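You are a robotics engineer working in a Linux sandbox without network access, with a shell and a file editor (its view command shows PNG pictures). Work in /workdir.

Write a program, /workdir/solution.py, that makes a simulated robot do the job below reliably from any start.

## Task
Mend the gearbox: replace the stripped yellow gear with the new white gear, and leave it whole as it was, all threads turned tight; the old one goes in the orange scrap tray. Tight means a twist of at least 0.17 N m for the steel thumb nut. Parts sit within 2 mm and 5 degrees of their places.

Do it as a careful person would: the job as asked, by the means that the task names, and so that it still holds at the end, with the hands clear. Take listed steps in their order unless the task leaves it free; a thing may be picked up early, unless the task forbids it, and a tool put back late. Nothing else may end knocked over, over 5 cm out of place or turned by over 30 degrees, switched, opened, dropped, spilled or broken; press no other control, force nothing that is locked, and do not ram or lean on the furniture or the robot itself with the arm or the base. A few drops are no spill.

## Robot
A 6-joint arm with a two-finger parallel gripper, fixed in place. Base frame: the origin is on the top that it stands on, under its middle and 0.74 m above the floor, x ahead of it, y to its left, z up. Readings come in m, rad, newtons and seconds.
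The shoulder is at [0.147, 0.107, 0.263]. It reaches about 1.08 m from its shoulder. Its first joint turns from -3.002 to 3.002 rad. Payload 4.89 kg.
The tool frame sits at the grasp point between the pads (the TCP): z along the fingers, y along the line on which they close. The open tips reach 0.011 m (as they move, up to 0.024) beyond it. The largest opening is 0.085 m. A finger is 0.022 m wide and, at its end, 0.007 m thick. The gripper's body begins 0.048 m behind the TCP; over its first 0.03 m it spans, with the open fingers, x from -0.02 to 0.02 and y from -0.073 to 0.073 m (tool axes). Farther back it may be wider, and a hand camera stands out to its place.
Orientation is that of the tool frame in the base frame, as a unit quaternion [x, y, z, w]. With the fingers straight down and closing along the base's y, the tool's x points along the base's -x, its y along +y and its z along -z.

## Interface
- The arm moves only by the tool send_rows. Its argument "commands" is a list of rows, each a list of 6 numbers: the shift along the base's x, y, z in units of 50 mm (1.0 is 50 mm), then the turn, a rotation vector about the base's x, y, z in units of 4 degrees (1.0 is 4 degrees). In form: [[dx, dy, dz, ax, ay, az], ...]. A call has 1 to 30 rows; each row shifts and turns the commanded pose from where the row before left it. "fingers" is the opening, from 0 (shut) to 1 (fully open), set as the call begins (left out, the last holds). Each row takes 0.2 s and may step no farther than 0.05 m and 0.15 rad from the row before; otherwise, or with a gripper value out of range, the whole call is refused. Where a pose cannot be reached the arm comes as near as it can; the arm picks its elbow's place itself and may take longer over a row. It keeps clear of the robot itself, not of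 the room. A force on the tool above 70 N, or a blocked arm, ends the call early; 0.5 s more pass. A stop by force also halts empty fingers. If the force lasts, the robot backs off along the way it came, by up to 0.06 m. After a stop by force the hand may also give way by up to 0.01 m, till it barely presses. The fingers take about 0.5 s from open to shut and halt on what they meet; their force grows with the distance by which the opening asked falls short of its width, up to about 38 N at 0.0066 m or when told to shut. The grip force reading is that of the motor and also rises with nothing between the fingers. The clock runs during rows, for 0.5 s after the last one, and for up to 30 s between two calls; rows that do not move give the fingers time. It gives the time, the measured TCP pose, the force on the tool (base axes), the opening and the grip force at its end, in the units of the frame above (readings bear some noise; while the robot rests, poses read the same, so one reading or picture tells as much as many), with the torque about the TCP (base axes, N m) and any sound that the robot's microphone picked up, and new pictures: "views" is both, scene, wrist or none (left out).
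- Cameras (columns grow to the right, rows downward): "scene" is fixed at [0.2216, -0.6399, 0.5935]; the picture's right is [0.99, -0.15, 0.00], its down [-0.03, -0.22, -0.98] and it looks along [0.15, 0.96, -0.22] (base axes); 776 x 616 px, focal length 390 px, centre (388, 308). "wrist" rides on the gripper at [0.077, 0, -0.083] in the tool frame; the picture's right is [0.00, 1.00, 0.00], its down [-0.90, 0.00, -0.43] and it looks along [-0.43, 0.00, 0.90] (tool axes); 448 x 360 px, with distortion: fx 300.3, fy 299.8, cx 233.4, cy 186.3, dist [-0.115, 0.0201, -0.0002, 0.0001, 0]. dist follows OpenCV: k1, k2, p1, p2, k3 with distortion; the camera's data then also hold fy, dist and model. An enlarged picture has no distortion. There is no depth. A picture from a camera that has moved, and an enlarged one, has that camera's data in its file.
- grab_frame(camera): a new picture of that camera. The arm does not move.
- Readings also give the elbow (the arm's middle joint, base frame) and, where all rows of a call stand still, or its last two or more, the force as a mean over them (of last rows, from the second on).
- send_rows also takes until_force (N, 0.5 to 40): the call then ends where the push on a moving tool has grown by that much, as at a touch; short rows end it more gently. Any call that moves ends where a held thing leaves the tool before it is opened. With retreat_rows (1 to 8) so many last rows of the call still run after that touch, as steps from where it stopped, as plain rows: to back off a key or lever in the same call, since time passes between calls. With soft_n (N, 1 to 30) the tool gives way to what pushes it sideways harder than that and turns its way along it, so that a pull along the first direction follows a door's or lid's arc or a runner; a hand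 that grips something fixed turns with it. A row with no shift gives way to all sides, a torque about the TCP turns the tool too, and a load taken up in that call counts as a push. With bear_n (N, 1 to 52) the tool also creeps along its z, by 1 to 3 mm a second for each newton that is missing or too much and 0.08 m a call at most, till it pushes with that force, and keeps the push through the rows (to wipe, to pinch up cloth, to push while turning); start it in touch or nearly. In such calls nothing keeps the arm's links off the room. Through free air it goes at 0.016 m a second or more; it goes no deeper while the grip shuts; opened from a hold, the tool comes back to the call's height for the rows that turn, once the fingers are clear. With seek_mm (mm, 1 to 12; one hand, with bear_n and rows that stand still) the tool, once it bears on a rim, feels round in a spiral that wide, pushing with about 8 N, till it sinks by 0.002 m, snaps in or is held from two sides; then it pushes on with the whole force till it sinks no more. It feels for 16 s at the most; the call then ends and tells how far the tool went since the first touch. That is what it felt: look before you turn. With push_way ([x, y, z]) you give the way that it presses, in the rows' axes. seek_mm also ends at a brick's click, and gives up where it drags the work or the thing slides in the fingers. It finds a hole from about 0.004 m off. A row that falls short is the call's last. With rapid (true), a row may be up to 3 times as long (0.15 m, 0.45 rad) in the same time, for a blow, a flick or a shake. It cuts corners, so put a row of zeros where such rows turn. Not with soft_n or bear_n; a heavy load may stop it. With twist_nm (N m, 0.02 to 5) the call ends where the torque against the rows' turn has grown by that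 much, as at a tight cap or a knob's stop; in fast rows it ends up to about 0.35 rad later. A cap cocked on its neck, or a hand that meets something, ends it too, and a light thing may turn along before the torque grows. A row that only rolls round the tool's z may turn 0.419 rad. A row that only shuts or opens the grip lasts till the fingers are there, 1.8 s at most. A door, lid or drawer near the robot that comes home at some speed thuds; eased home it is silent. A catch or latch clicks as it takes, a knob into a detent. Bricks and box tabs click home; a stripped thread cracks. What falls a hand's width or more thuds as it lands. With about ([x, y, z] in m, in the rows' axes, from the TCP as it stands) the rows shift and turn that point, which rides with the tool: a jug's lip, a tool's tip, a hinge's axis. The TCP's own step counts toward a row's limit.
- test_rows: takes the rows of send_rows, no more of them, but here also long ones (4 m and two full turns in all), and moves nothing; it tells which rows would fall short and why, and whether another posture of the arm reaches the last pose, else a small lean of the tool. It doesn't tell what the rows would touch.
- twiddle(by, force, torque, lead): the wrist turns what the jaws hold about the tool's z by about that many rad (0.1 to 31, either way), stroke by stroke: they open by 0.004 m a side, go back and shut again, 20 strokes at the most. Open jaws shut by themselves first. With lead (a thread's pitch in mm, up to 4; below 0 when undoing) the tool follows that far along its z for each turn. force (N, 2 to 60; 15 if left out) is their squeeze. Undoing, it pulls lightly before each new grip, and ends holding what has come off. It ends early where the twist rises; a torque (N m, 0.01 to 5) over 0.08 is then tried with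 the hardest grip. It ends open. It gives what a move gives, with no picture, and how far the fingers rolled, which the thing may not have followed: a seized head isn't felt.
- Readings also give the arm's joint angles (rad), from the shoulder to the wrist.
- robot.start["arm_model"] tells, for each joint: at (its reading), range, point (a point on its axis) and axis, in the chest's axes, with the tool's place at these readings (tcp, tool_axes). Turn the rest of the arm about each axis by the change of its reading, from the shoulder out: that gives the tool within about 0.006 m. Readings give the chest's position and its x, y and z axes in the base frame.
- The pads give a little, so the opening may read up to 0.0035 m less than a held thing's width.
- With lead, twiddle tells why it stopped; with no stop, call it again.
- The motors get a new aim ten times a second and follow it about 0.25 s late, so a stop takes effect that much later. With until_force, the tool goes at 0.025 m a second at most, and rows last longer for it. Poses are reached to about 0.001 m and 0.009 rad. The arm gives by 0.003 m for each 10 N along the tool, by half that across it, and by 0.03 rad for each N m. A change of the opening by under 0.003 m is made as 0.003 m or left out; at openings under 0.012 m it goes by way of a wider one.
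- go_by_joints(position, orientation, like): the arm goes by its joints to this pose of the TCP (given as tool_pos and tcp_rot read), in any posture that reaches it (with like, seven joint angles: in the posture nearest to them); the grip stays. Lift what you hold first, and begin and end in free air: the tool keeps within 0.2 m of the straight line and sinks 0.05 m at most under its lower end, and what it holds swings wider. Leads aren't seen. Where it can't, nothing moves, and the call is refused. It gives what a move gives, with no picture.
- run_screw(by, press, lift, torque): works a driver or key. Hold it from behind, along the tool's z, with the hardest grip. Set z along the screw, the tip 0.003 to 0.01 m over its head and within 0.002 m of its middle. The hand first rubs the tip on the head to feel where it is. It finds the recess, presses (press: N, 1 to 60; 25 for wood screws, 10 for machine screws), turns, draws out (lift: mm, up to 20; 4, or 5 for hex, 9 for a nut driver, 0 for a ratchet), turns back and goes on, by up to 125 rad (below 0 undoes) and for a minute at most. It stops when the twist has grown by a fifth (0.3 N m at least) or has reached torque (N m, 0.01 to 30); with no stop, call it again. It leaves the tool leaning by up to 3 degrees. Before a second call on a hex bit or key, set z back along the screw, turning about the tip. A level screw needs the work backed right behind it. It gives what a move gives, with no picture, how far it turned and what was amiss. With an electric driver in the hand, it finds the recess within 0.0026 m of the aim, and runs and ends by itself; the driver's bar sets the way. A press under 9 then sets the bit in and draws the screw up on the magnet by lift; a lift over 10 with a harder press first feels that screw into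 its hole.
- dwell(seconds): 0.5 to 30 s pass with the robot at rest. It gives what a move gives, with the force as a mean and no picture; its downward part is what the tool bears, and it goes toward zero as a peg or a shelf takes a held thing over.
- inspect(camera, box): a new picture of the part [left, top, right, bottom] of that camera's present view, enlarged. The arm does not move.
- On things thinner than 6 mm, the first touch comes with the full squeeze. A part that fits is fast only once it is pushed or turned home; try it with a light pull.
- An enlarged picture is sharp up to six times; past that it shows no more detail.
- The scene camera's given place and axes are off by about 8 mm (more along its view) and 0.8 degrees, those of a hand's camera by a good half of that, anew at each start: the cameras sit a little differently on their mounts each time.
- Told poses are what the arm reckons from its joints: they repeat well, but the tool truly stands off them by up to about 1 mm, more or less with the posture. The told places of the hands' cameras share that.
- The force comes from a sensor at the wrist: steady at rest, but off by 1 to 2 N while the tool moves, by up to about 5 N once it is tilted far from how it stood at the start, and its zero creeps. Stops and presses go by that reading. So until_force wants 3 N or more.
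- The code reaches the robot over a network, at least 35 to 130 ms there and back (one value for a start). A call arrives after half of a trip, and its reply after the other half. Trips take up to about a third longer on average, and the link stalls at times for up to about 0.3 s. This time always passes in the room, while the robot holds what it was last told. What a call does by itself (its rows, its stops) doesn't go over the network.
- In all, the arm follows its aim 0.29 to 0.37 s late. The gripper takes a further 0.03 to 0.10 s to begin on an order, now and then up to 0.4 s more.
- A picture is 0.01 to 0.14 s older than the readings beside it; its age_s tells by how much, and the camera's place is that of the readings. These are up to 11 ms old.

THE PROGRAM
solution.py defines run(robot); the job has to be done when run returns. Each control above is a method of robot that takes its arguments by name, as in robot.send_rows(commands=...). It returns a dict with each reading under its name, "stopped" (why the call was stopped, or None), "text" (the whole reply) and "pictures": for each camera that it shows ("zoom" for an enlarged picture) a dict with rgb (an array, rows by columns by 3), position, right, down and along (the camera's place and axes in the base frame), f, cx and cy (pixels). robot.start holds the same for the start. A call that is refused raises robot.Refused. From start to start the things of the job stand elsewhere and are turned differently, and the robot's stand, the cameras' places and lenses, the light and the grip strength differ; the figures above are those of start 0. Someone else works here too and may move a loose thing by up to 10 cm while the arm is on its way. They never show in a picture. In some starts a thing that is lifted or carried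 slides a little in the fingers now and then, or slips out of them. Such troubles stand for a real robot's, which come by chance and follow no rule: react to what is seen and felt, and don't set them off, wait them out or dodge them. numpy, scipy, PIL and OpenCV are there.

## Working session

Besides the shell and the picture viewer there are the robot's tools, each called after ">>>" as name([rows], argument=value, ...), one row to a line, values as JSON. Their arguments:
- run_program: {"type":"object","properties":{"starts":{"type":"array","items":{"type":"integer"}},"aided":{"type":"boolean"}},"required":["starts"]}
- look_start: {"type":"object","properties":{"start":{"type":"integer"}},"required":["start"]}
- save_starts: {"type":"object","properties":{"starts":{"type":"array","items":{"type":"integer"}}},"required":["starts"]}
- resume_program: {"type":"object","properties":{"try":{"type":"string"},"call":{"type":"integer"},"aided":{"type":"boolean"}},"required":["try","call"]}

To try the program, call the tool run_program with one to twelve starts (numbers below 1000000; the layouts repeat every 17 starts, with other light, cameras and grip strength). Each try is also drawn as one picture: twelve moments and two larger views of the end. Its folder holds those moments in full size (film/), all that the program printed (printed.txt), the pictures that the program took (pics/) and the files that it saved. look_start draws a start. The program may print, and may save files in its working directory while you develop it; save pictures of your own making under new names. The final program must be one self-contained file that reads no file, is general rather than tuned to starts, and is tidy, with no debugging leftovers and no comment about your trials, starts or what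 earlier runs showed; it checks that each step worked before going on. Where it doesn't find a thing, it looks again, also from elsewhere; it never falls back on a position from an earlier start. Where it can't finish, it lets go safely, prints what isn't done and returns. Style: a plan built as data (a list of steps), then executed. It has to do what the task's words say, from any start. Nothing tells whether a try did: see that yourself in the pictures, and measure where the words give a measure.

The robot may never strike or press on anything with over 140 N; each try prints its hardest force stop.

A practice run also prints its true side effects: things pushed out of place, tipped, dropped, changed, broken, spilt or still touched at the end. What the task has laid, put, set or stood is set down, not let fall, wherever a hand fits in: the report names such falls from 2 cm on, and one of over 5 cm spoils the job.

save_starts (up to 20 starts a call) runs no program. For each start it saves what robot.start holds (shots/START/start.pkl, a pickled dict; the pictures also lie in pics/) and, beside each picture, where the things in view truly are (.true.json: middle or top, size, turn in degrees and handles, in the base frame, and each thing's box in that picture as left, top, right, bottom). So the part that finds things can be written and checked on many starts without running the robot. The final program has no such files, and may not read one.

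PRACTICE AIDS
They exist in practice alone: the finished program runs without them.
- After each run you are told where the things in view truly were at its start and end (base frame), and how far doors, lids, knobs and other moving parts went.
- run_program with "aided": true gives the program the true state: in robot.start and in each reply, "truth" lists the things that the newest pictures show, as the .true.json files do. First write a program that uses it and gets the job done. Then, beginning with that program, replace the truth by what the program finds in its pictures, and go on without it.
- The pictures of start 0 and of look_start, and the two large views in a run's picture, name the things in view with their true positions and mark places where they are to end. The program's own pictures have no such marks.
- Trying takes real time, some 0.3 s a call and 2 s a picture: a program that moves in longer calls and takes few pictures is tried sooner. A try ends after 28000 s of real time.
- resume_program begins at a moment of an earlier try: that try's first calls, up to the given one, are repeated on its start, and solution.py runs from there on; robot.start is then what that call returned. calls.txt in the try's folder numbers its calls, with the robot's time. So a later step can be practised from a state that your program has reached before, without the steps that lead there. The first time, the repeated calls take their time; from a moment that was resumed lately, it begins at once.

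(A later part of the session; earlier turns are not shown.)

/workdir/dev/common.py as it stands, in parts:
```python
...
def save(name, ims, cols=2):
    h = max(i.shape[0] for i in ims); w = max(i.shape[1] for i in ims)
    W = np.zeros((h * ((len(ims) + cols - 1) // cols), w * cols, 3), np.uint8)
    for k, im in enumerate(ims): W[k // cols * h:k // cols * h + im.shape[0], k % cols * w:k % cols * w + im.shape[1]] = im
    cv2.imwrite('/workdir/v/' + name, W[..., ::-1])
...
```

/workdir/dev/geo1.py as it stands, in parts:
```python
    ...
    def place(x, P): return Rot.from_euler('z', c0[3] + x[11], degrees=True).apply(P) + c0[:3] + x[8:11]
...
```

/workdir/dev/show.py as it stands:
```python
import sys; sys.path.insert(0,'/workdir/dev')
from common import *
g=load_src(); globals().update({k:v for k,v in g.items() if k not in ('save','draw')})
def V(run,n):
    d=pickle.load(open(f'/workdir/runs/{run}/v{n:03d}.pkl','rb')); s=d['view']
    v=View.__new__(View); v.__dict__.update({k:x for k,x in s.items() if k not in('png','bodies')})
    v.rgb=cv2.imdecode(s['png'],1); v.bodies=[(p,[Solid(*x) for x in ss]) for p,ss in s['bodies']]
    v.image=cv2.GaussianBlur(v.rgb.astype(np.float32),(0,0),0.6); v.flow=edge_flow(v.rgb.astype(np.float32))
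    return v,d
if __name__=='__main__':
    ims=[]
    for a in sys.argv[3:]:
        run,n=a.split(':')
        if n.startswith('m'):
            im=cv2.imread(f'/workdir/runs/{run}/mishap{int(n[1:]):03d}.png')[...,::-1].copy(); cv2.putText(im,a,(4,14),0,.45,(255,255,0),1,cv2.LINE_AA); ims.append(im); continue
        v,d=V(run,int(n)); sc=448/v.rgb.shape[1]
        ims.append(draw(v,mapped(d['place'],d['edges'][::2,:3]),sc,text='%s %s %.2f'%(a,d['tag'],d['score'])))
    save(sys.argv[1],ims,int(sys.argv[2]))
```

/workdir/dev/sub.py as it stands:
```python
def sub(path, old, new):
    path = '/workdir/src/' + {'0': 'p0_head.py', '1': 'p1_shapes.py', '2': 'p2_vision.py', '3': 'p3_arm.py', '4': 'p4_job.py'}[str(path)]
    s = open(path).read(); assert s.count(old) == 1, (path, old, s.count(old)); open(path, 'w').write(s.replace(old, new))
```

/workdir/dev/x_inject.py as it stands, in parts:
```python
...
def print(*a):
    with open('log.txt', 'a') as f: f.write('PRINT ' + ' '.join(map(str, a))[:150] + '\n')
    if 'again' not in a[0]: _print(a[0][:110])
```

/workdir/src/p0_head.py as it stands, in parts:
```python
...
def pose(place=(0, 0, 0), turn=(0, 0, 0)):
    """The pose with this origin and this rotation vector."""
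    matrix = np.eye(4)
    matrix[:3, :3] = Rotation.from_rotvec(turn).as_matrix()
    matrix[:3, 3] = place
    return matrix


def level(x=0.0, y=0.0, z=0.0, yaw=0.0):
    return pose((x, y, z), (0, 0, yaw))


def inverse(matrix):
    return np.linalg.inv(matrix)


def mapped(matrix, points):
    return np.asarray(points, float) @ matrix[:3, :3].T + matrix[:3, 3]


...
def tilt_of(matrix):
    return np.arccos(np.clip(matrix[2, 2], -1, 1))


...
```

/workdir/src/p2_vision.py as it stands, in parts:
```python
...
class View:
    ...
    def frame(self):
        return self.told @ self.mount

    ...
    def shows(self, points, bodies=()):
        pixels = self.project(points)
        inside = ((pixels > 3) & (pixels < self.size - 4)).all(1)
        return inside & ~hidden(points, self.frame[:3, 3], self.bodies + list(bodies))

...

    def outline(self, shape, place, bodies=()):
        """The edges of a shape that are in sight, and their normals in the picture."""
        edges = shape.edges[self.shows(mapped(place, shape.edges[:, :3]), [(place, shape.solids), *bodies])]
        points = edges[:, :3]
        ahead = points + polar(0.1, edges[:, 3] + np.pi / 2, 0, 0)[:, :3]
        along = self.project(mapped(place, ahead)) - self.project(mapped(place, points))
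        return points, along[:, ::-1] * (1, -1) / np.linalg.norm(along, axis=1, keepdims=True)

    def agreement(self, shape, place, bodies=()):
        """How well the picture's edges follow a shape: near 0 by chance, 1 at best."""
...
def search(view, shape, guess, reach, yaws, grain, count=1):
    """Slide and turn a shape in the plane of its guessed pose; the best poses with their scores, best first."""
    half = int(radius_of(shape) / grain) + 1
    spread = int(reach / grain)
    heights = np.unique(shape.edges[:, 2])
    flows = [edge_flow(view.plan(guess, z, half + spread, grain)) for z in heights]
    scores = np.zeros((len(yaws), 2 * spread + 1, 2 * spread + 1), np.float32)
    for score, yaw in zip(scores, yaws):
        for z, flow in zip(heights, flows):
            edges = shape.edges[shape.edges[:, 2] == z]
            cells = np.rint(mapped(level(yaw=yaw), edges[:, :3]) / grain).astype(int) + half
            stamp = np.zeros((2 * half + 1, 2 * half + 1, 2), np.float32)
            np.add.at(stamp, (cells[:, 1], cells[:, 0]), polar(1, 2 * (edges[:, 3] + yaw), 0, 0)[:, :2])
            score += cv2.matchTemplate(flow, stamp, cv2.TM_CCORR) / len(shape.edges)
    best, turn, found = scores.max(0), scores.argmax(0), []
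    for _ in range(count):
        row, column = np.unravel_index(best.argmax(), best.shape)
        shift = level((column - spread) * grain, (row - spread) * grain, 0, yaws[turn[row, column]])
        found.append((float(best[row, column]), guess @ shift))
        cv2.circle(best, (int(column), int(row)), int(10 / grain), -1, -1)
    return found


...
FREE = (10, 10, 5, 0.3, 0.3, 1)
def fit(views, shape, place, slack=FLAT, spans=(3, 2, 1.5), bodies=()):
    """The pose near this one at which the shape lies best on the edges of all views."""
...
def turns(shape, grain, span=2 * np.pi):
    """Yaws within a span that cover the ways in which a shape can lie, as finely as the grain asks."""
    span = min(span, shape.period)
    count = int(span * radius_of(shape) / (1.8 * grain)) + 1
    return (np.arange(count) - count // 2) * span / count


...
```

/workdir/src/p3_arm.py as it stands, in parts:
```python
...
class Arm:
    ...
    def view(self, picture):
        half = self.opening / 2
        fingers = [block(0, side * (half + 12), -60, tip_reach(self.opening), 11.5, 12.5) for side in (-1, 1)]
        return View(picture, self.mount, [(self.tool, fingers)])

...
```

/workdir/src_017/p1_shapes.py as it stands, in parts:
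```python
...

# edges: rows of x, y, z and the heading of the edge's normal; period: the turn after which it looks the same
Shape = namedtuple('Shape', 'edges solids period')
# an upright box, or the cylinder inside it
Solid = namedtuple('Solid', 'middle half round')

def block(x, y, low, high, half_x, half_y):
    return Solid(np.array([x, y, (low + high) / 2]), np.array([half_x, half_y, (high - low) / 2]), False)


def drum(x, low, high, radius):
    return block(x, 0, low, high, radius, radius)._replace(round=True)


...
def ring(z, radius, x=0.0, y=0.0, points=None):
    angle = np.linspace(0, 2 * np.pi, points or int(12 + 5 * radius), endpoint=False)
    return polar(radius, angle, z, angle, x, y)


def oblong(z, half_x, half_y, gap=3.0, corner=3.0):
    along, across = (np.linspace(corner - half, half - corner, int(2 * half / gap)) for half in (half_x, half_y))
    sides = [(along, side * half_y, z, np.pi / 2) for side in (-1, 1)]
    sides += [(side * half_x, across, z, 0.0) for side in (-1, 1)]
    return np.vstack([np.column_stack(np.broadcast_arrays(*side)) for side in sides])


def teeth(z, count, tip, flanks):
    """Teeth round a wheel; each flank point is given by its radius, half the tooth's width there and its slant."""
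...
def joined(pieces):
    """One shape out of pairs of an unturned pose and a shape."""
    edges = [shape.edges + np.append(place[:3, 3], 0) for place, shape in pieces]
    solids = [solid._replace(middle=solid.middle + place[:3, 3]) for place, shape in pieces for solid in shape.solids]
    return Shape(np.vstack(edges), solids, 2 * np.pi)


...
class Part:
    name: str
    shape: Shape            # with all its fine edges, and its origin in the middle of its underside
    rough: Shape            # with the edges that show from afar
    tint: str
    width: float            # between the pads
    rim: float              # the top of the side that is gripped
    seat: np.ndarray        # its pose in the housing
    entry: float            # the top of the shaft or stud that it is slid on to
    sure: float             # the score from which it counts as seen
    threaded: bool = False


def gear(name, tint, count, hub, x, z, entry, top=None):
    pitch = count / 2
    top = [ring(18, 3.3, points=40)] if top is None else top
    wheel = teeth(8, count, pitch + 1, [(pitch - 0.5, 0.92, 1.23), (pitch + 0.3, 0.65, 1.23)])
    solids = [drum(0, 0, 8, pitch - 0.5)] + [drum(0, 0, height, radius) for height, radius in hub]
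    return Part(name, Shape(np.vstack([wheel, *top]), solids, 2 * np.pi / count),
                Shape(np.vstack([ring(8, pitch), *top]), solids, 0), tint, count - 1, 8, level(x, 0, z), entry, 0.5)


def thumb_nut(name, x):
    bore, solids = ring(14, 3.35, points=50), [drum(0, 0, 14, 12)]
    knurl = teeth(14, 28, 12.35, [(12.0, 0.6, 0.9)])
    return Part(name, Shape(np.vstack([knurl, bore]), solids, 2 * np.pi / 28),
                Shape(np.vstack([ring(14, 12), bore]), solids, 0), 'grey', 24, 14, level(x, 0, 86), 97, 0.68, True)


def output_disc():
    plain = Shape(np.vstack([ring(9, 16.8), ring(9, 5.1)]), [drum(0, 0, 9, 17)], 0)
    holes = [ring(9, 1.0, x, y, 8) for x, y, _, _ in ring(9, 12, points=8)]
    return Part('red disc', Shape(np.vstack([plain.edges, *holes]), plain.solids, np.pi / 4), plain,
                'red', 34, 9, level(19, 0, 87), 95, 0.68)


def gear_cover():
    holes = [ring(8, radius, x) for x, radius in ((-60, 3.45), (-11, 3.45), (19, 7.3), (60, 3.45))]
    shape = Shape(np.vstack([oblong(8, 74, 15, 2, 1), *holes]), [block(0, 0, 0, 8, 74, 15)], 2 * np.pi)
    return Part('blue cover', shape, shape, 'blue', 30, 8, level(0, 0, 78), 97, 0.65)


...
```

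View /workdir/v/f18.png

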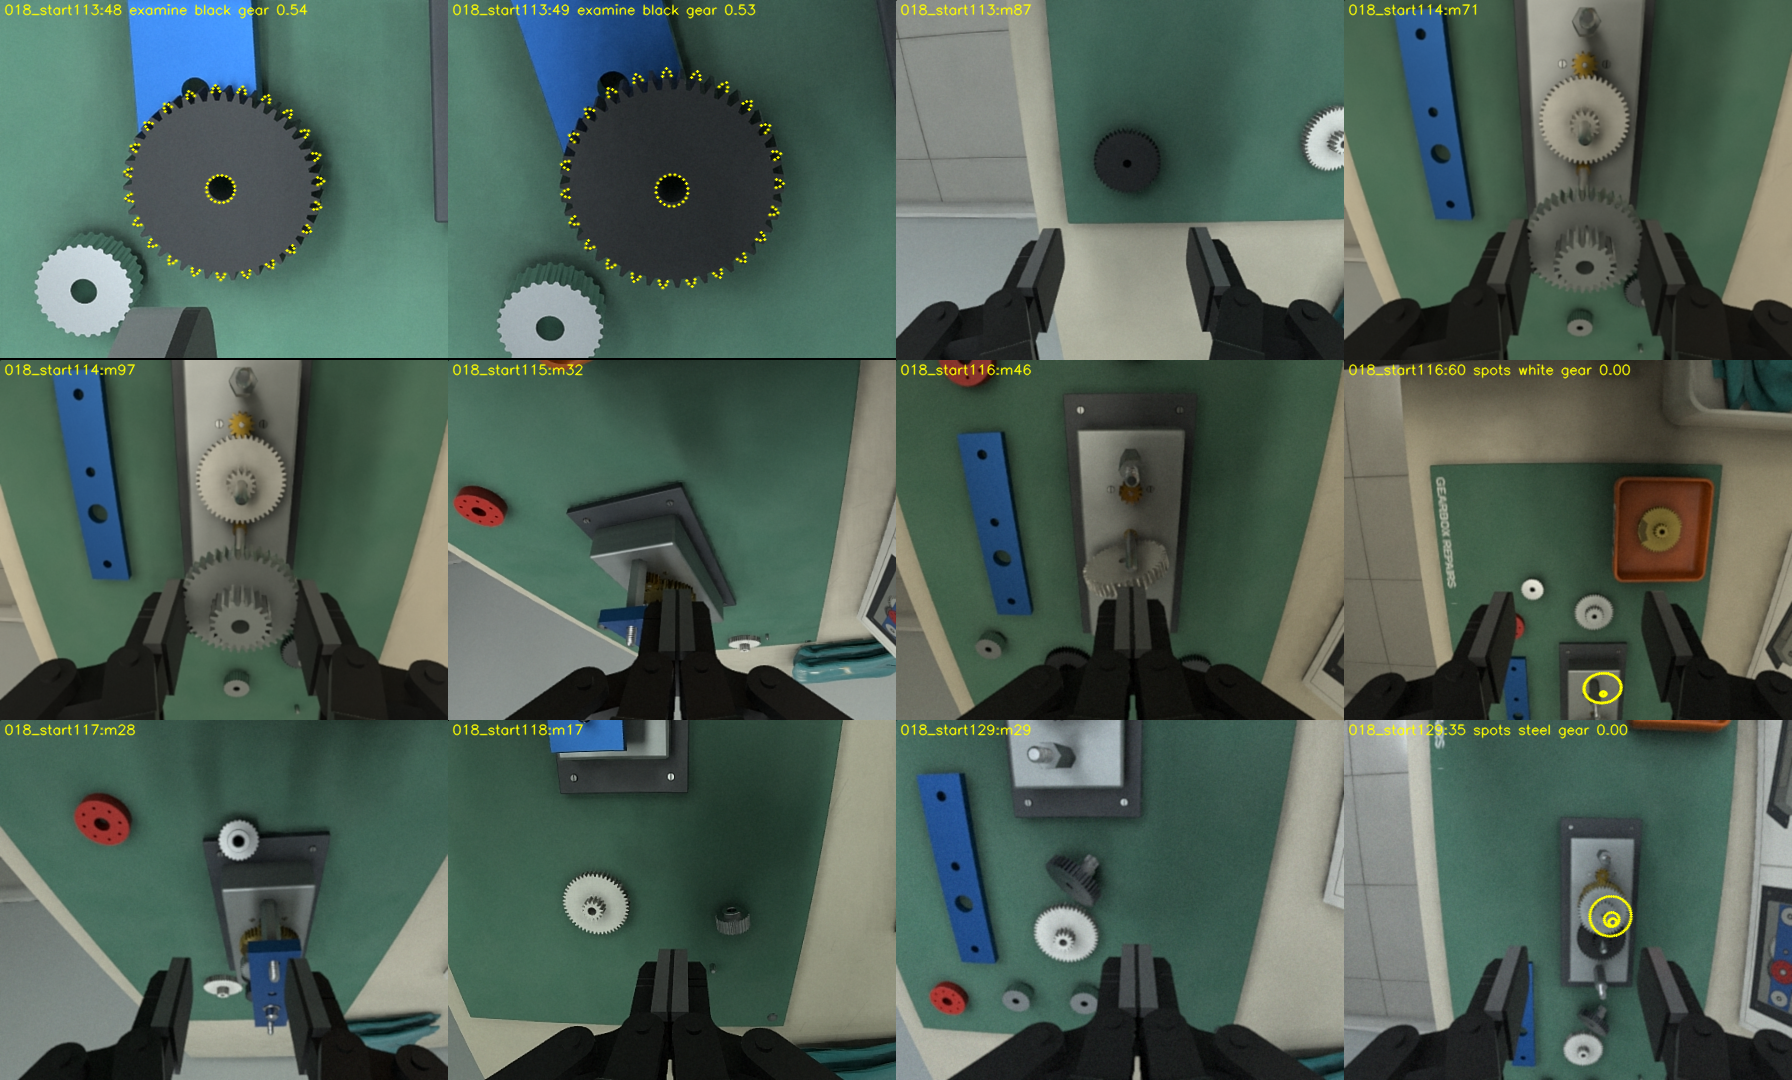

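```bash
cd /workdir && grep -A400 "INJECT drop black" runs/018_start114/log.txt | grep -v truth | cut -c1-125 | head -48; grep -A30 "INJECT drop" runs/018_start115/log.txt | grep -v truth | cut -c1-150 | head -20
```

```text
INJECT drop black gear at [650.  52. 137.]
PRINT the black gear slipped out of the fingers; trying again
 703.5 mishap tcp [685.9 35.1 136.7] yaw 0.2 lean [-0.34 -0.00] F [0.5 0.6 0.3] M [-0.07 0.06 0.02] w 0.0 ff 31  
 706.8 examine black gear #45 s=0.04 at [678.5 32.1 8.0] yaw 4.2 tilt 0.0
 710.8 spots black gear #46 s=0.00 at [647.6 50.3 45.0] yaw 0.0 tilt 0.0
 710.8 examine black gear #47 s=0.29 at [647.0 50.2 20.6] yaw -23.0 tilt 16.1
 710.8 examine black gear #48 s=0.12 at [602.3 -3.2 17.0] yaw 19.9 tilt 11.6
 710.8 examine black gear #49 s=0.52 at [665.5 -45.5 8.0] yaw -6.6 tilt 4.3
 726.0 examine black gear #50 s=0.60 at [666.6 -46.0 4.5] yaw -20.3 tilt 1.4
 726.0 grip offset 0 opening 59 room 7.9 tcp [665.7 -45.8 136.5] yaw 45.4 lean [0.00 0.00] F [0.8 0.4 0.5] M [-0.05 0.11 0.01
 738.6 gripped black gear tcp [666.8 -46.6 30.2] yaw 45.4 lean [-1.11 -1.21] F [-1.3 0.7 8.4] M [0.02 0.14 0.00] w 42.8 ff 39
 753.0 touch 7.1 black gear tcp [686.5 34.9 38.4] yaw 0.2 lean [-0.34 0.11] F [0.6 -0.2 1.4] M [0.01 0.09 0.03] w 42.8 ff 39 
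 766.2 touch -0.2 black gear tcp [756.1 -25.3 31.1] yaw 0.2 lean [0.23 -0.11] F [0.2 -0.1 1.3] M [0.03 0.07 0.03] w 42.8 ff 3
 770.2 examine black gear #51 s=0.50 at [755.4 -26.3 8.3] yaw -3.1 tilt 0.0
PRINT the black gear does not lie where it was put; trying again
 770.2 mishap tcp [756.2 -25.2 136.9] yaw 0.2 lean [0.23 -0.11] F [0.7 0.5 -0.1] M [-0.05 0.08 -0.01] w 55.8 ff 0  
 773.5 examine black gear #53 s=0.50 at [755.5 -26.2 8.3] yaw -3.1 tilt 0.0
 777.7 spots black gear #54 s=0.00 at [756.2 -26.1 8.0] yaw 0.0 tilt 0.0
 777.7 examine black gear #55 s=0.61 at [755.1 -26.2 7.3] yaw 20.3 tilt 4.1
 784.4 examine black gear #56 s=0.56 at [756.6 -26.1 4.9] yaw 28.3 tilt 1.5
 784.4 grip offset 0 opening 59 room 30.9 tcp [755.3 -25.6 136.8] yaw 0.5 lean [0.23 0.12] F [0.5 0.0 0.4] M [0.01 0.08 0.02]
 798.0 gripped black gear tcp [756.3 -25.8 30.1] yaw 0.3 lean [-1.60 0.22] F [-1.7 0.6 7.3] M [0.02 0.16 0.04] w 42.8 ff 39  
 811.2 touch 7.1 black gear tcp [686.2 34.9 38.4] yaw 0.3 lean [0.00 -0.11] F [1.1 0.0 1.5] M [-0.03 0.14 0.03] w 42.8 ff 39 
 824.0 touch -0.3 black gear tcp [756.0 -25.3 31.0] yaw -0.1 lean [-0.11 0.23] F [0.7 0.1 0.9] M [-0.01 0.16 0.03] w 42.8 ff 
 828.0 examine black gear #57 s=0.56 at [755.9 -26.3 4.8] yaw 4.3 tilt 1.3
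 828.0 step put the yellow gear in the scrap tray
 831.2 housing #58 s=0.76 at [544.4 94.1 0.3] yaw 0.3 tilt 0.0
 833.1 examine yellow gear #59 s=0.67 at [533.1 93.7 41.3] yaw 0.0 tilt 0.0
 833.1 grip offset 0 opening 61 room inf tcp [533.9 93.7 137.3] yaw 0.3 lean [-0.23 -0.12] F [0.9 -0.2 0.0] M [0.04 0.14 0.00
 842.3 gripped yellow gear tcp [533.3 94.8 64.1] yaw 0.5 lean [-0.11 -0.12] F [1.0 0.0 0.1] M [0.01 0.14 0.03] w 47.3 ff 38  
 850.4 tray #60 s=0.98 at [305.2 163.6 0.0] yaw 0.2 tilt 0.0
 860.3 touch 0.6 yellow gear tcp [305.2 163.6 35.3] yaw 0.3 lean [0.00 -0.11] F [0.4 0.2 0.4] M [-0.01 0.05 0.01] w 46.9 ff 3
 864.3 examine yellow gear #61 s=0.77 at [305.3 162.7 12.0] yaw -1.3 tilt 0.0
 868.6 tray #62 s=0.98 at [305.1 163.6 0.0] yaw 0.3 tilt 0.0
 868.6 step put the white gear on
 872.9 examine white gear #63 s=0.99 at [796.6 58.7 8.0] yaw -3.1 tilt 0.0
 872.9 grip offset 0 opening 61 room 32.9 tcp [796.4 59.6 137.2] yaw 0.3 lean [0.11 0.34] F [0.1 0.0 -0.2] M [0.00 0.02 0.02]
 882.3 gripped white gear tcp [797.1 59.0 31.0] yaw 0.3 lean [-0.23 -0.23] F [1.0 0.2 2.8] M [-0.04 0.13 0.02] w 46.9 ff 39  
 889.7 housing #64 s=0.74 at [544.5 94.4 0.3] yaw 0.4 tilt 0.0
 891.5 in hand white gear #65 s=0.85 at [533.4 93.3 114.3] yaw -3.3 tilt 0.9 rel [0.02 -0.69 22.90][0.4 0.6]
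INJECT offset 0.5 0.8
 902.1 push 0 -0.2 white gear tcp [533.8 95.0 64.0] yaw 3.9 lean [0.11 0.12] F [0.1 -0.1 0.7] M [-0.02 0.04 0.01] w 46.9 ff 3
 907.0 housing #66 s=0.76 at [544.6 94.4 0.3] yaw 0.4 tilt 0.0
 908.9 examine white gear #67 s=0.95 at [533.5 94.5 41.3] yaw 0.4 tilt 0.0
 908.9 step put the black gear on
 912.2 examine black gear #68 s=0.56 at [756.2 -26.1 4.8] yaw 4.3 tilt 1.3
 912.2 grip offset 0 opening 59 room 58.1 tcp [755.6 -26.3 136.9] yaw 0.3 lean [0.23 0.00] F [0.2 0.6 0.0] M [-0.08 0.05 0.01
 921.6 gripped black gear tcp [755.5 -26.1 30.3] yaw 0.5 lean [-1.26 -0.01] F [-0.6 0.0 5.5] M [0.04 0.18 0.00] w 42.8 ff 38 
INJECT drop first thumb nut at [438. 136. 137.]
PRINT the first thumb nut slipped out of the fingers; trying again
 575.9 mishap tcp [405.5 165.6 136.5] yaw -0.3 lean [-0.00 -0.11] F [0.6 0.0 -0.2] M [0.00 0.06 0.01] w 0.0 ff 29  
 579.3 examine first thumb nut #28 s=0.03 at [413.8 160.9 8.0] yaw 1.7 tilt 0.0
 583.5 spots first thumb nut #29 s=0.00 at [436.6 141.1 8.0] yaw 0.0 tilt 0.0
 583.5 examine first thumb nut #30 s=0.99 at [438.3 144.8 9.3] yaw 2.3 tilt 20.3
 587.7 examine first thumb nut #31 s=0.99 at [442.2 138.6 12.1] yaw 1.3 tilt 31.0
 587.7 grip offset 0 opening 38 room 9.0 tcp [438.3 144.7 136.8] yaw -57.1 lean [0.09 -0.31] F [0.1 0.3 0.4] M [-0.05 -0.01 0.01] w 30.0 ff 0  
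 601.5 gripped first thumb nut tcp [430.2 143.8 35.3] yaw -17.8 lean [-27.20 11.00] F [1.5 2.6 0.4] M [-0.31 0.22 -0.21] w 23.6 ff 40  
PRINT the first thumb nut slipped out of the fingers; trying again
 604.1 mishap tcp [430.1 143.5 113.4] yaw -17.8 lean [-27.29 11.13] F [1.4 1.7 -0.5] M [-0.25 0.14 -0.16] w 0.0 ff 32 stopped in row 10: the held thin
```

```bash
cd /workdir && cat runs/017_*/log.txt runs/018_*/log.txt | grep gripped | sed -E 's/.*gripped (.*) tcp.* w ([0-9.]+) .*/\1:\2/' | python -c "
import sys,collections,numpy as np
d=collections.defaultdict(list)
for l in sys.stdin:
    k,v=l.strip().split(':'); d[k].append(float(v))
for k,v in d.items(): print(k,len(v),np.percentile(v,[0,10,50,90,100]))
"; cd runs; for s in 017_*; do grep -B1 -A0 -E "mishap.*held thing" $s/log.txt | sed -E 's/ yaw.*//' | tr '\n' '|' | cut -c1-400; [ -n "$(grep -E 'mishap.*held thing' $s/log.txt)" ] && echo " <- $s"; done; grep -h truth 017_*/log.txt | grep -vE "tilt (0|None)$" | uniq
```

```text
red disc 30 [33.8  33.89 34.   34.1  34.1 ]
second thumb nut 30 [23.  23.1 23.6 23.8 23.8]
first thumb nut 30 [23.   23.   23.6  23.71 23.8 ]
blue cover 31 [29.9 29.9 30.  30.1 30.1]
steel gear 28 [38.7  39.   39.1  39.33 39.4 ]
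aluminium gear 28 [42.8 43.1 43.2 43.3 43.3]
black gear 44 [42.5  42.59 45.1  45.3  45.4 ]
yellow gear 15 [47.1 47.1 47.2 47.4 47.4]
white gear 13 [46.8  46.82 47.1  47.38 47.4 ]
 920.7 in hand blue cover #65 s=0.88 at [544.0 95.3 110.0]| 922.8 mishap tcp [542.7 96.4 128.4]|
 <- 017_start104
 619.5 gripped aluminium gear tcp [533.7 96.3 82.6]| 628.1 mishap tcp [705.1 44.5 74.7]|--| 642.0 gripped aluminium gear tcp [704.5 45.2 31.5]| 643.7 mishap tcp [704.1 45.3 82.2]|
 <- 017_start106
 866.5 gripped blue cover tcp [445.8 -15.0 33.5]| 872.1 mishap tcp [525.3 85.0 137.1]|
 <- 017_start107
 559.7 gripped blue cover tcp [545.1 95.2 103.5]| 561.1 mishap tcp [544.8 95.2 136.6]|--| 572.8 gripped blue cover tcp [545.0 95.2 103.1]| 574.2 mishap tcp [545.0 95.5 137.0]|
 <- 017_start108
 604.3 gripped steel gear tcp [562.6 95.6 91.5]| 606.0 mishap tcp [562.7 96.3 136.7]|
 <- 017_start109
        truth new white gear [0.865, 0.122, 0.015] yaw 55.0 tilt 15
        truth blue gear cover [0.503, 0.027, 0.015] yaw -11.0 tilt 166
        truth aluminium gear [0.534, 0.095, 0.068] yaw 1.0 tilt 2
        truth blue gear cover [0.503, 0.027, 0.015] yaw -11.0 tilt 166
        truth aluminium gear [0.534, 0.095, 0.068] yaw 1.0 tilt 2
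        truth blue gear cover [0.503, 0.027, 0.015] yaw -11.0 tilt 166
        truth aluminium gear [0.533, 0.095, 0.068] yaw 1.0 tilt 2
        truth blue gear cover [0.503, 0.027, 0.015] yaw -11.0 tilt 166
        truth aluminium gear [0.534, 0.095, 0.068] yaw 1.0 tilt 2
        truth blue gear cover [0.503, 0.027, 0.015] yaw -11.0 tilt 166
        truth aluminium gear [0.534, 0.095, 0.068] yaw 2.0 tilt 2
        truth blue gear cover [0.503, 0.027, 0.015] yaw -11.0 tilt 166
```

```bash
cd /workdir && grep -A12 "INJECT drop" runs/018_start117/log.txt | grep -v truth | cut -c1-110 | head -3;  grep -E "#2[4-9]|#3[0-3]" runs/018_start117/log.txt | cut -c1-110; grep -E "#(18|19|20)" runs/018_start118/log.txt | cut -c1-110;  grep -E "#(3[0-9]|4[0-9]|5[0-8])" runs/018_start129/log.txt | grep -E "examine" | cut -c1-100 | awk '{print $5,$6,$8,$9,$10}' | tr '\n' '|'; echo; grep -E "#(4[7-9]|5[0-9])" runs/018_start116/log.txt | cut -c1-100 | awk '{print $2,$5,$6,$8,$9,$10}' | tr '\n' '|'; echo; grep -E "cover #" runs/017_start107/log.txt | tail -12 | cut -c1-100; python - <<'E'
import pickle,numpy as np
d=pickle.load(open('/workdir/shots/0/start.pkl','rb'))
np.set_printoptions(precision=3,suppress=True)
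print(d['arm_model'])
E
```

```text
INJECT drop first thumb nut at [463.  83. 137.]
PRINT the first thumb nut slipped out of the fingers; trying again
 544.2 mishap tcp [413.6 50.3 137.0] yaw 0.2 lean [-0.00 0.23] F [-0.6 0.6 0.4] M [-0.07 -0.07 0.01] w 0.0 ff 
 547.5 examine first thumb nut #24 s=0.02 at [423.3 59.7 8.0] yaw 1.5 tilt 0.0
 551.5 spots first thumb nut #25 s=0.00 at [442.6 81.4 8.0] yaw 0.0 tilt 0.0
 551.5 examine first thumb nut #26 s=0.85 at [444.2 83.2 10.2] yaw 3.9 tilt 13.2
 554.7 examine first thumb nut #27 s=0.75 at [449.7 81.0 12.9] yaw 1.7 tilt 33.1
 565.2 examine first thumb nut #29 s=0.88 at [449.8 80.5 13.0] yaw 1.8 tilt 33.1
 573.2 examine first thumb nut #31 s=0.88 at [449.8 80.6 12.9] yaw 1.8 tilt 33.1
 581.0 examine first thumb nut #33 s=0.87 at [449.7 80.7 12.9] yaw 1.8 tilt 33.1
 322.2 examine second thumb nut #18 s=0.03 at [706.5 123.4 8.0] yaw -2.6 tilt 0.0
 326.4 spots second thumb nut #19 s=0.00 at [587.8 339.5 8.0] yaw 0.0 tilt 0.0
 326.4 examine second thumb nut #20 s=0.83 at [581.1 370.8 -35.4] yaw 73.1 tilt 9.9
#30 s=0.06 [126.8 -625.2 8.0]|#32 s=0.11 [310.3 -591.1 8.0]|#33 s=0.09 [106.1 -728.7 42.5]|#34 s=0.10 [302.6 -490.6 8.0]|#36 s=0.30 [93.9 -480.6 73.3]|#37 s=0.10 [111.0 -556.8 28.9]|#38 s=0.30 [93.9 -480.5 73.7]|#40 s=0.24 [84.8 -682.5 8.0]|#41 s=0.17 [96.9 -628.2 19.8]|#42 s=0.11 [-13.8 -728.5 64.8]|#44 s=0.13 [241.4 -443.4 109.5]|#45 s=0.10 [113.4 -440.9 45.0]|#46 s=0.41 [92.9 -483.1 59.9]|#48 s=0.33 [102.2 -486.9 46.7]|#49 s=0.07 [-8.7 -556.4 45.0]|#50 s=0.25 [84.8 -679.9 8.9]|#52 s=0.11 [77.3 -541.5 80.0]|#53 s=0.08 [66.9 -750.5 60.9]|#54 s=0.28 [78.0 -681.3 8.0]|#56 s=0.10 [75.6 -449.4 81.5]|#57 s=0.09 [81.1 -452.6 72.1]|#58 s=0.10 [98.6 -445.2 40.3]|
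examine #47 s=0.00 [539.3 94.6 8.0]|spots #48 s=0.00 [620.6 279.5 80.0]|examine #49 s=0.08 [610.3 275.4 80.0]|examine #50 s=0.15 [488.0 -4.8 2.6]|examine #51 s=0.09 [481.9 94.6 80.0]|spots #52 s=0.00 [483.0 -3.2 8.0]|examine #53 s=0.15 [482.6 -2.6 8.0]|examine #54 s=0.09 [489.3 107.2 37.1]|examine #55 s=0.48 [400.0 96.4 -18.3]|spots #56 s=0.00 [605.8 -2.3 8.0]|examine #57 s=0.16 [601.3 -0.5 12.2]|examine #58 s=0.09 [620.1 90.4 80.0]|examine #59 s=0.11 [580.7 124.2 8.0]|
 546.4 examine blue cover #26 s=0.88 at [544.5 95.0 78.0] yaw 0.1 tilt 0.0
 573.3 examine blue cover #27 s=0.97 at [445.4 -14.5 8.0] yaw 0.3 tilt 0.0
 857.1 examine blue cover #61 s=0.97 at [445.4 -14.9 8.0] yaw 0.3 tilt 0.0
 875.2 examine blue cover #63 s=0.05 at [530.0 80.8 8.0] yaw 3.1 tilt 0.0
 879.3 spots blue cover #64 s=0.00 at [503.8 24.7 8.0] yaw -11.7 tilt 0.0
 879.3 examine blue cover #65 s=0.86 at [502.9 25.5 8.0] yaw -10.8 tilt 0.0
 884.1 examine blue cover #66 s=0.89 at [503.6 26.2 8.0] yaw -10.8 tilt 0.0
 896.5 examine blue cover #68 s=0.88 at [503.6 26.4 8.0] yaw -10.8 tilt 0.0
 908.7 examine blue cover #70 s=0.89 at [503.4 26.5 8.0] yaw -10.8 tilt 0.0
 920.8 examine blue cover #72 s=0.90 at [503.8 26.5 8.0] yaw -10.7 tilt 0.0
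 933.0 examine blue cover #74 s=0.90 at [503.5 26.5 8.0] yaw -10.7 tilt 0.0
{'at': [-0.68312, -0.22567, 0.0, 2.07171, 1.84551, 1.56975, -0.68138], 'range': [[-2.96706, 2.96706], [-1.65806, 1.95477], [0.0, 0.0], [0.03491, 2.86234], [-1.15192, 4.76475], [-2.96706, 2.96706], [-3.05433, 3.05433]], 'point': [[0.06, 0.0, 0.0], [0.1471, 0.107, 0.0], [0.1471, 0.107, 0.0], [-0.0093, 0.0654, 0.4143], [0.2833, -0.1727, 0.3077], [0.3634, -0.0742, 0.3077], [0.441, -0.1372, 0.2076]], 'axis': [[0.0, 0.0, 1.0], [0.6312, 0.7756, 0.0], [0.0, 0.0, 0.0], [0.6312, 0.7756, 0.0], [-0.6312, -0.7756, 0.0], [-0.7756, 0.6312, 0.0007], [0.0001, 0.0012, -1.0]], 'slides': [False, False, False, False, False, False, False], 'tcp': [0.441, -0.137, 0.0656], 'tool_axes': [[-1.0, 0.0017, -0.0001], [0.0017, 1.0, 0.0012], [0.0001, 0.0012, -1.0]]}
```

```bash
cd /workdir && cat > /tmp/a.py <<'E'
import sys; sys.path.insert(0,'/workdir/dev')
from show import *
ims=[]
for r,n in (('018_start117',26),('018_start117',29),('018_start115',31),('018_start129',41),('018_start114',47),('017_start107',66)):
    v,d=V(r,n); ims.append(cv2.resize(v.rgb,(448,360)))
im=cv2.imread('/workdir/runs/018_start118/mishap017.png')[...,::-1]; ims.append(cv2.resize(im[170:230,248:323].copy(),(448,360),interpolation=cv2.INTER_CUBIC))
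v,d=V('017_start107',61); ims.append(cv2.resize(v.rgb,(448,360)))
save('u.png',ims,4)
E
python /tmp/a.py; cat dev/common.py | head -40
```

```text
import sys, pickle, glob, importlib.util, numpy as np, cv2
np.set_printoptions(suppress=True, precision=2, linewidth=170)
def load_src(*names):
    g = {}
    for f in sorted(glob.glob('/workdir/src/p*.py')):
        if not names or any(n in f for n in names): exec(compile(open(f).read(), f, 'exec'), g)
    return g
def save(name, ims, cols=2):
    h = max(i.shape[0] for i in ims); w = max(i.shape[1] for i in ims)
    W = np.zeros((h * ((len(ims) + cols - 1) // cols), w * cols, 3), np.uint8)
    for k, im in enumerate(ims): W[k // cols * h:k // cols * h + im.shape[0], k % cols * w:k % cols * w + im.shape[1]] = im
    cv2.imwrite('/workdir/v/' + name, W[..., ::-1])
def draw(v, P, scale=2, col=(255, 255, 0), im=None, text=None):
    if im is None: im = cv2.resize(v.rgb, None, fx=scale, fy=scale, interpolation=cv2.INTER_CUBIC)
    if len(P):
      for u in (v.project(P) + .5) * scale - .5:
        if np.abs(u).max() < 5000: cv2.circle(im, tuple(int(round(x * 8)) for x in u), 7, col, -1, cv2.LINE_AA, 3)
    if text: cv2.putText(im, text, (4, 14), 0, .45, (255, 255, 0), 1, cv2.LINE_AA)
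    return im
```

View /workdir/v/u.png

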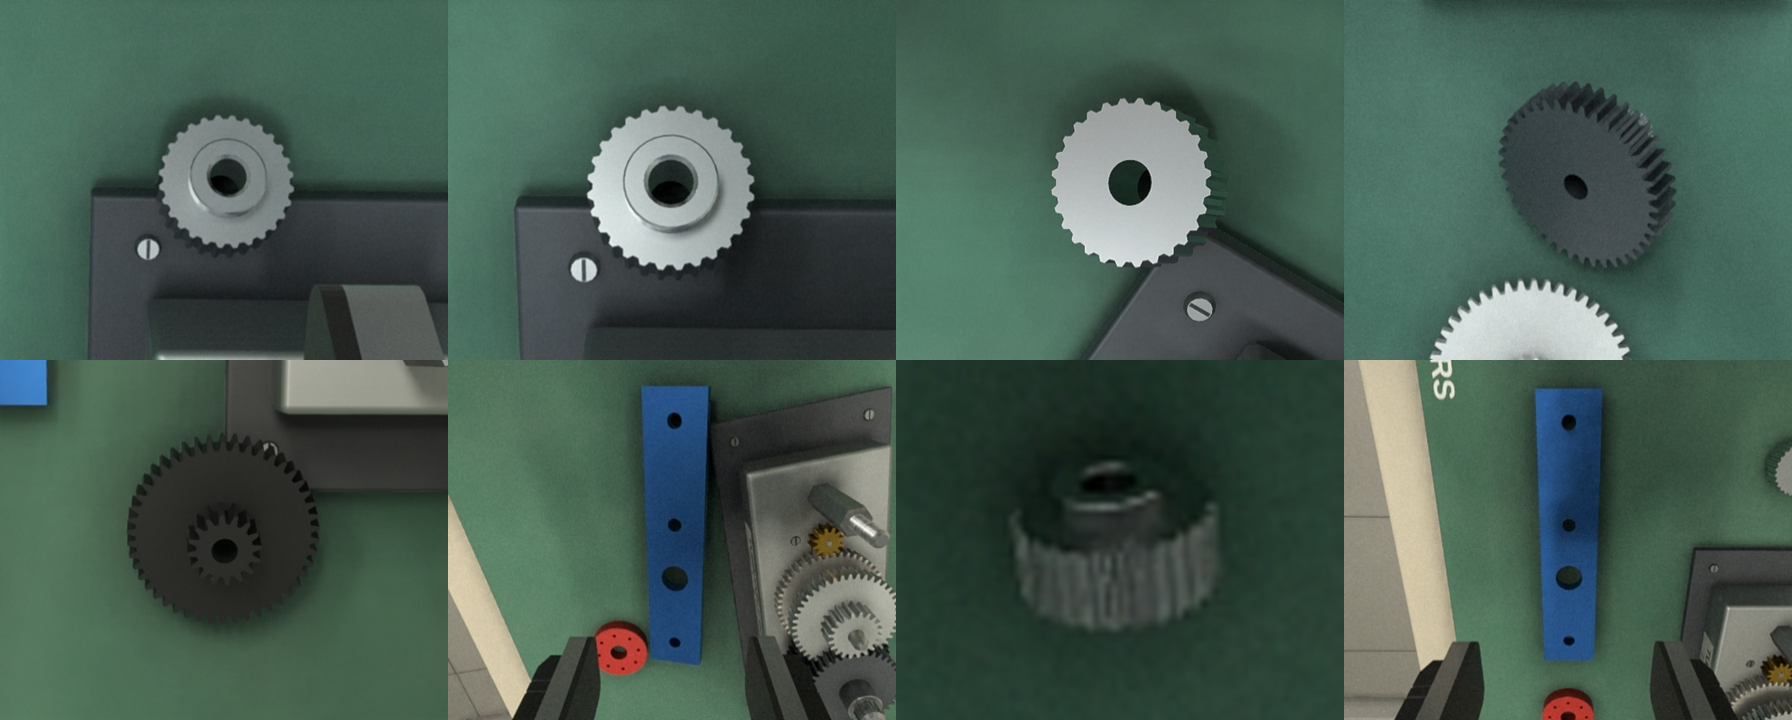

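```bash
cd /workdir && cp -r src src_018 && PYTHONPATH=dev python - <<'E'
from sub import sub
# ---- shapes
sub(1, '''# edges: rows of x, y, z and the heading of the edge's normal; period: the turn after which it looks the same
Shape = namedtuple('Shape', 'edges solids period')
''', '''# edges: rows of x, y, z and the heading of the edge's normal; period: the turn after which it looks the same
Shape = namedtuple('Shape', 'edges solids period')
UNDERSIDE = 5.0         # edges lower than this are on faces that look down
''')
sub(1, '''    """One shape out of pairs of an unturned pose and a shape."""
    edges = [shape.edges + np.append(place[:3, 3], 0) for place, shape in pieces]
''', '''    """One shape, to be seen from above, out of pairs of an unturned pose and a shape."""
    edges = [shape.edges[shape.edges[:, 2] > UNDERSIDE] + np.append(place[:3, 3], 0) for place, shape in pieces]
''')
sub(1, '''    rim: float              # the top of the side that is gripped
''', '''    rim: float              # the top of the side that is gripped
    waist: float            # the middle of that side
''')
sub(1, '''    top = [ring(18, 3.3, points=40)] if top is None else top
    wheel = teeth(8, count, pitch + 1, [(pitch - 0.5, 0.92, 1.23), (pitch + 0.3, 0.65, 1.23)])
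    solids = [drum(0, 0, 8, pitch - 0.5)] + [drum(0, 0, height, radius) for height, radius in hub]
    return Part(name, Shape(np.vstack([wheel, *top]), solids, 2 * np.pi / count),
                Shape(np.vstack([ring(8, pitch), *top]), solids, 0), tint, count - 1, 8, level(x, 0, z), entry, 0.5)
''', '''    rings = [ring(0, 3.3, points=40)] + (top or [ring(18, 3.3, points=40)])
    wheel = [teeth(face, count, pitch + 1, [(pitch - 0.5, 0.92, 1.23), (pitch + 0.3, 0.65, 1.23)]) for face in (0, 8)]
    solids = [drum(0, 0, 8, pitch - 0.5)] + [drum(0, 0, height, radius) for height, radius in hub]
    return Part(name, Shape(np.vstack(wheel + rings), solids, 2 * np.pi / count),
                Shape(np.vstack([ring(0, pitch), ring(8, pitch), *rings]), solids, 0),
                tint, count - 1, 8, 4, level(x, 0, z), entry, 0.5)
''')
sub(1, '''    bore, solids = ring(14, 3.35, points=50), [drum(0, 0, 14, 12)]
    knurl = teeth(14, 28, 12.35, [(12.0, 0.6, 0.9)])
    return Part(name, Shape(np.vstack([knurl, bore]), solids, 2 * np.pi / 28),
                Shape(np.vstack([ring(14, 12), bore]), solids, 0), 'grey', 24, 14, level(x, 0, 86), 97, 0.68, True)
''', '''    rings = [ring(14, 3.35, points=50), ring(0, 3.5, points=25), ring(0, 6.8, points=25)]
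    knurl = [teeth(face, 28, 12.35, [(12.0, 0.6, 0.9)]) for face in (4, 14)]
    solids = [drum(0, 4, 14, 12), drum(0, 0, 14, 6.8)]
    return Part(name, Shape(np.vstack(knurl + rings), solids, 2 * np.pi / 28),
                Shape(np.vstack([ring(4, 12), ring(14, 12), *rings]), solids, 0),
                'grey', 23.6, 14, 9, level(x, 0, 86), 97, 0.68, True)
''')
sub(1, '''    plain = Shape(np.vstack([ring(9, 16.8), ring(9, 5.1)]), [drum(0, 0, 9, 17)], 0)
    holes = [ring(9, 1.0, x, y, 8) for x, y, _, _ in ring(9, 12, points=8)]
    return Part('red disc', Shape(np.vstack([plain.edges, *holes]), plain.solids, np.pi / 4), plain,
                'red', 34, 9, level(19, 0, 87), 95, 0.68)
''', '''    plain = Shape(np.vstack([ring(face, radius) for face in (0, 9) for radius in (16.8, 5.1)]), [drum(0, 0, 9, 17)], 0)
    holes = [ring(face, 1.0, x, y, 8) for face in (0, 9) for x, y, _, _ in ring(face, 12, points=8)]
    return Part('red disc', Shape(np.vstack([plain.edges, *holes]), plain.solids, np.pi / 4), plain,
                'red', 34, 9, 4.5, level(19, 0, 87), 95, 0.68)
''')
sub(1, '''    holes = [ring(8, radius, x) for x, radius in ((-60, 3.45), (-11, 3.45), (19, 7.3), (60, 3.45))]
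    shape = Shape(np.vstack([oblong(8, 74, 15, 2, 1), *holes]), [block(0, 0, 0, 8, 74, 15)], 2 * np.pi)
    return Part('blue cover', shape, shape, 'blue', 30, 8, level(0, 0, 78), 97, 0.65)
''', '''    holes = [ring(face, radius, x) for face in (0, 8) for x, radius in ((-60, 3.45), (-11, 3.45), (19, 7.3), (60, 3.45))]
    sides = [oblong(face, 74, 15, 2, 1) for face in (0, 8)]
    shape = Shape(np.vstack(sides + holes), [block(0, 0, 0, 8, 74, 15)], 2 * np.pi)
    return Part('blue cover', shape, shape, 'blue', 30, 8, 4, level(0, 0, 78), 97, 0.65)
''')
# ---- vision
sub(2, '''    def outline(self, shape, place, bodies=()):
        """The edges of a shape that are in sight, and their normals in the picture."""
        edges = shape.edges[self.shows(mapped(place, shape.edges[:, :3]), [(place, shape.solids), *bodies])]
''', '''    def facing(self, shape, place):
        """The edges of those faces of a shape that are turned to the camera."""
        heights = shape.edges[:, 2]
        return shape.edges[(mapped(inverse(place), self.frame[:3, 3])[2] > heights) == (heights > UNDERSIDE)]

    def outline(self, shape, place, bodies=()):
        """The edges of a shape that are in sight, and their normals in the picture."""
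        edges = self.facing(shape, place)
        edges = edges[self.shows(mapped(place, edges[:, :3]), [(place, shape.solids), *bodies])]
''')
sub(2, '''    spread = int(reach / grain)
    heights = np.unique(shape.edges[:, 2])
''', '''    spread = int(reach / grain)
    facing = view.facing(shape, guess)
    heights = np.unique(facing[:, 2])
''')
sub(2, "            edges = shape.edges[shape.edges[:, 2] == z]\n", "            edges = facing[facing[:, 2] == z]\n")
sub(2, "cv2.TM_CCORR) / len(shape.edges)", "cv2.TM_CCORR) / len(facing)")
E
cat > /tmp/b.py <<'E'
import sys; sys.path.insert(0,'/workdir/dev')
from show import *
FL=pose(turn=(np.pi,0,0))
for n in (26,27,29):
  v,d=V('018_start117',n)
  for h in (3,4,5):
    best=[]
    for rb in (6.4,6.6,6.8,7.0,7.2):
      for ri in (3.0,3.3,3.6,3.9):
        rings=[ring(4-h,ri,points=25),ring(4-h,rb,points=25)]
        sh=Shape(np.vstack([teeth(4,28,12.35,[(12,.6,.9)]),*rings]),[drum(0,4,14,12),drum(0,4-h,14,rb)],2*np.pi/28)
        p=V('018_start117',29)[1]['place']@level(z=18)@FL
        p=search(v,sh,p,4,turns(sh,.3,1.),.3)[0][1]
        p=fit([v],sh,p,FREE,(4,3,2,1.5))
        best.append((round(v.agreement(sh,p),3),rb,ri,round(np.degrees(tilt_of(p)),1),mapped(p,[0,0,7]).round(1).tolist()))
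    print(n,h,max(best))
E
python /tmp/b.py
```

```text
26 3 (0.953, 6.8, 3.6, np.float64(147.4), [443.6, 80.6, 22.0])
26 4 (0.959, 6.6, 3.3, np.float64(147.7), [443.6, 80.6, 21.9])
26 5 (0.957, 7.0, 3.3, np.float64(149.6), [444.2, 80.8, 20.2])
27 3 (0.988, 6.6, 3.9, np.float64(145.4), [443.4, 81.2, 23.1])
27 4 (0.991, 6.6, 3.9, np.float64(147.0), [443.7, 81.0, 22.1])
27 5 (0.987, 6.8, 3.9, np.float64(148.2), [444.0, 80.8, 21.1])
29 3 (0.982, 6.6, 3.3, np.float64(145.6), [443.7, 80.5, 22.6])
29 4 (0.986, 6.6, 3.9, np.float64(146.8), [443.9, 80.5, 22.2])
29 5 (0.985, 6.6, 3.9, np.float64(149.0), [444.1, 80.5, 21.2])
```

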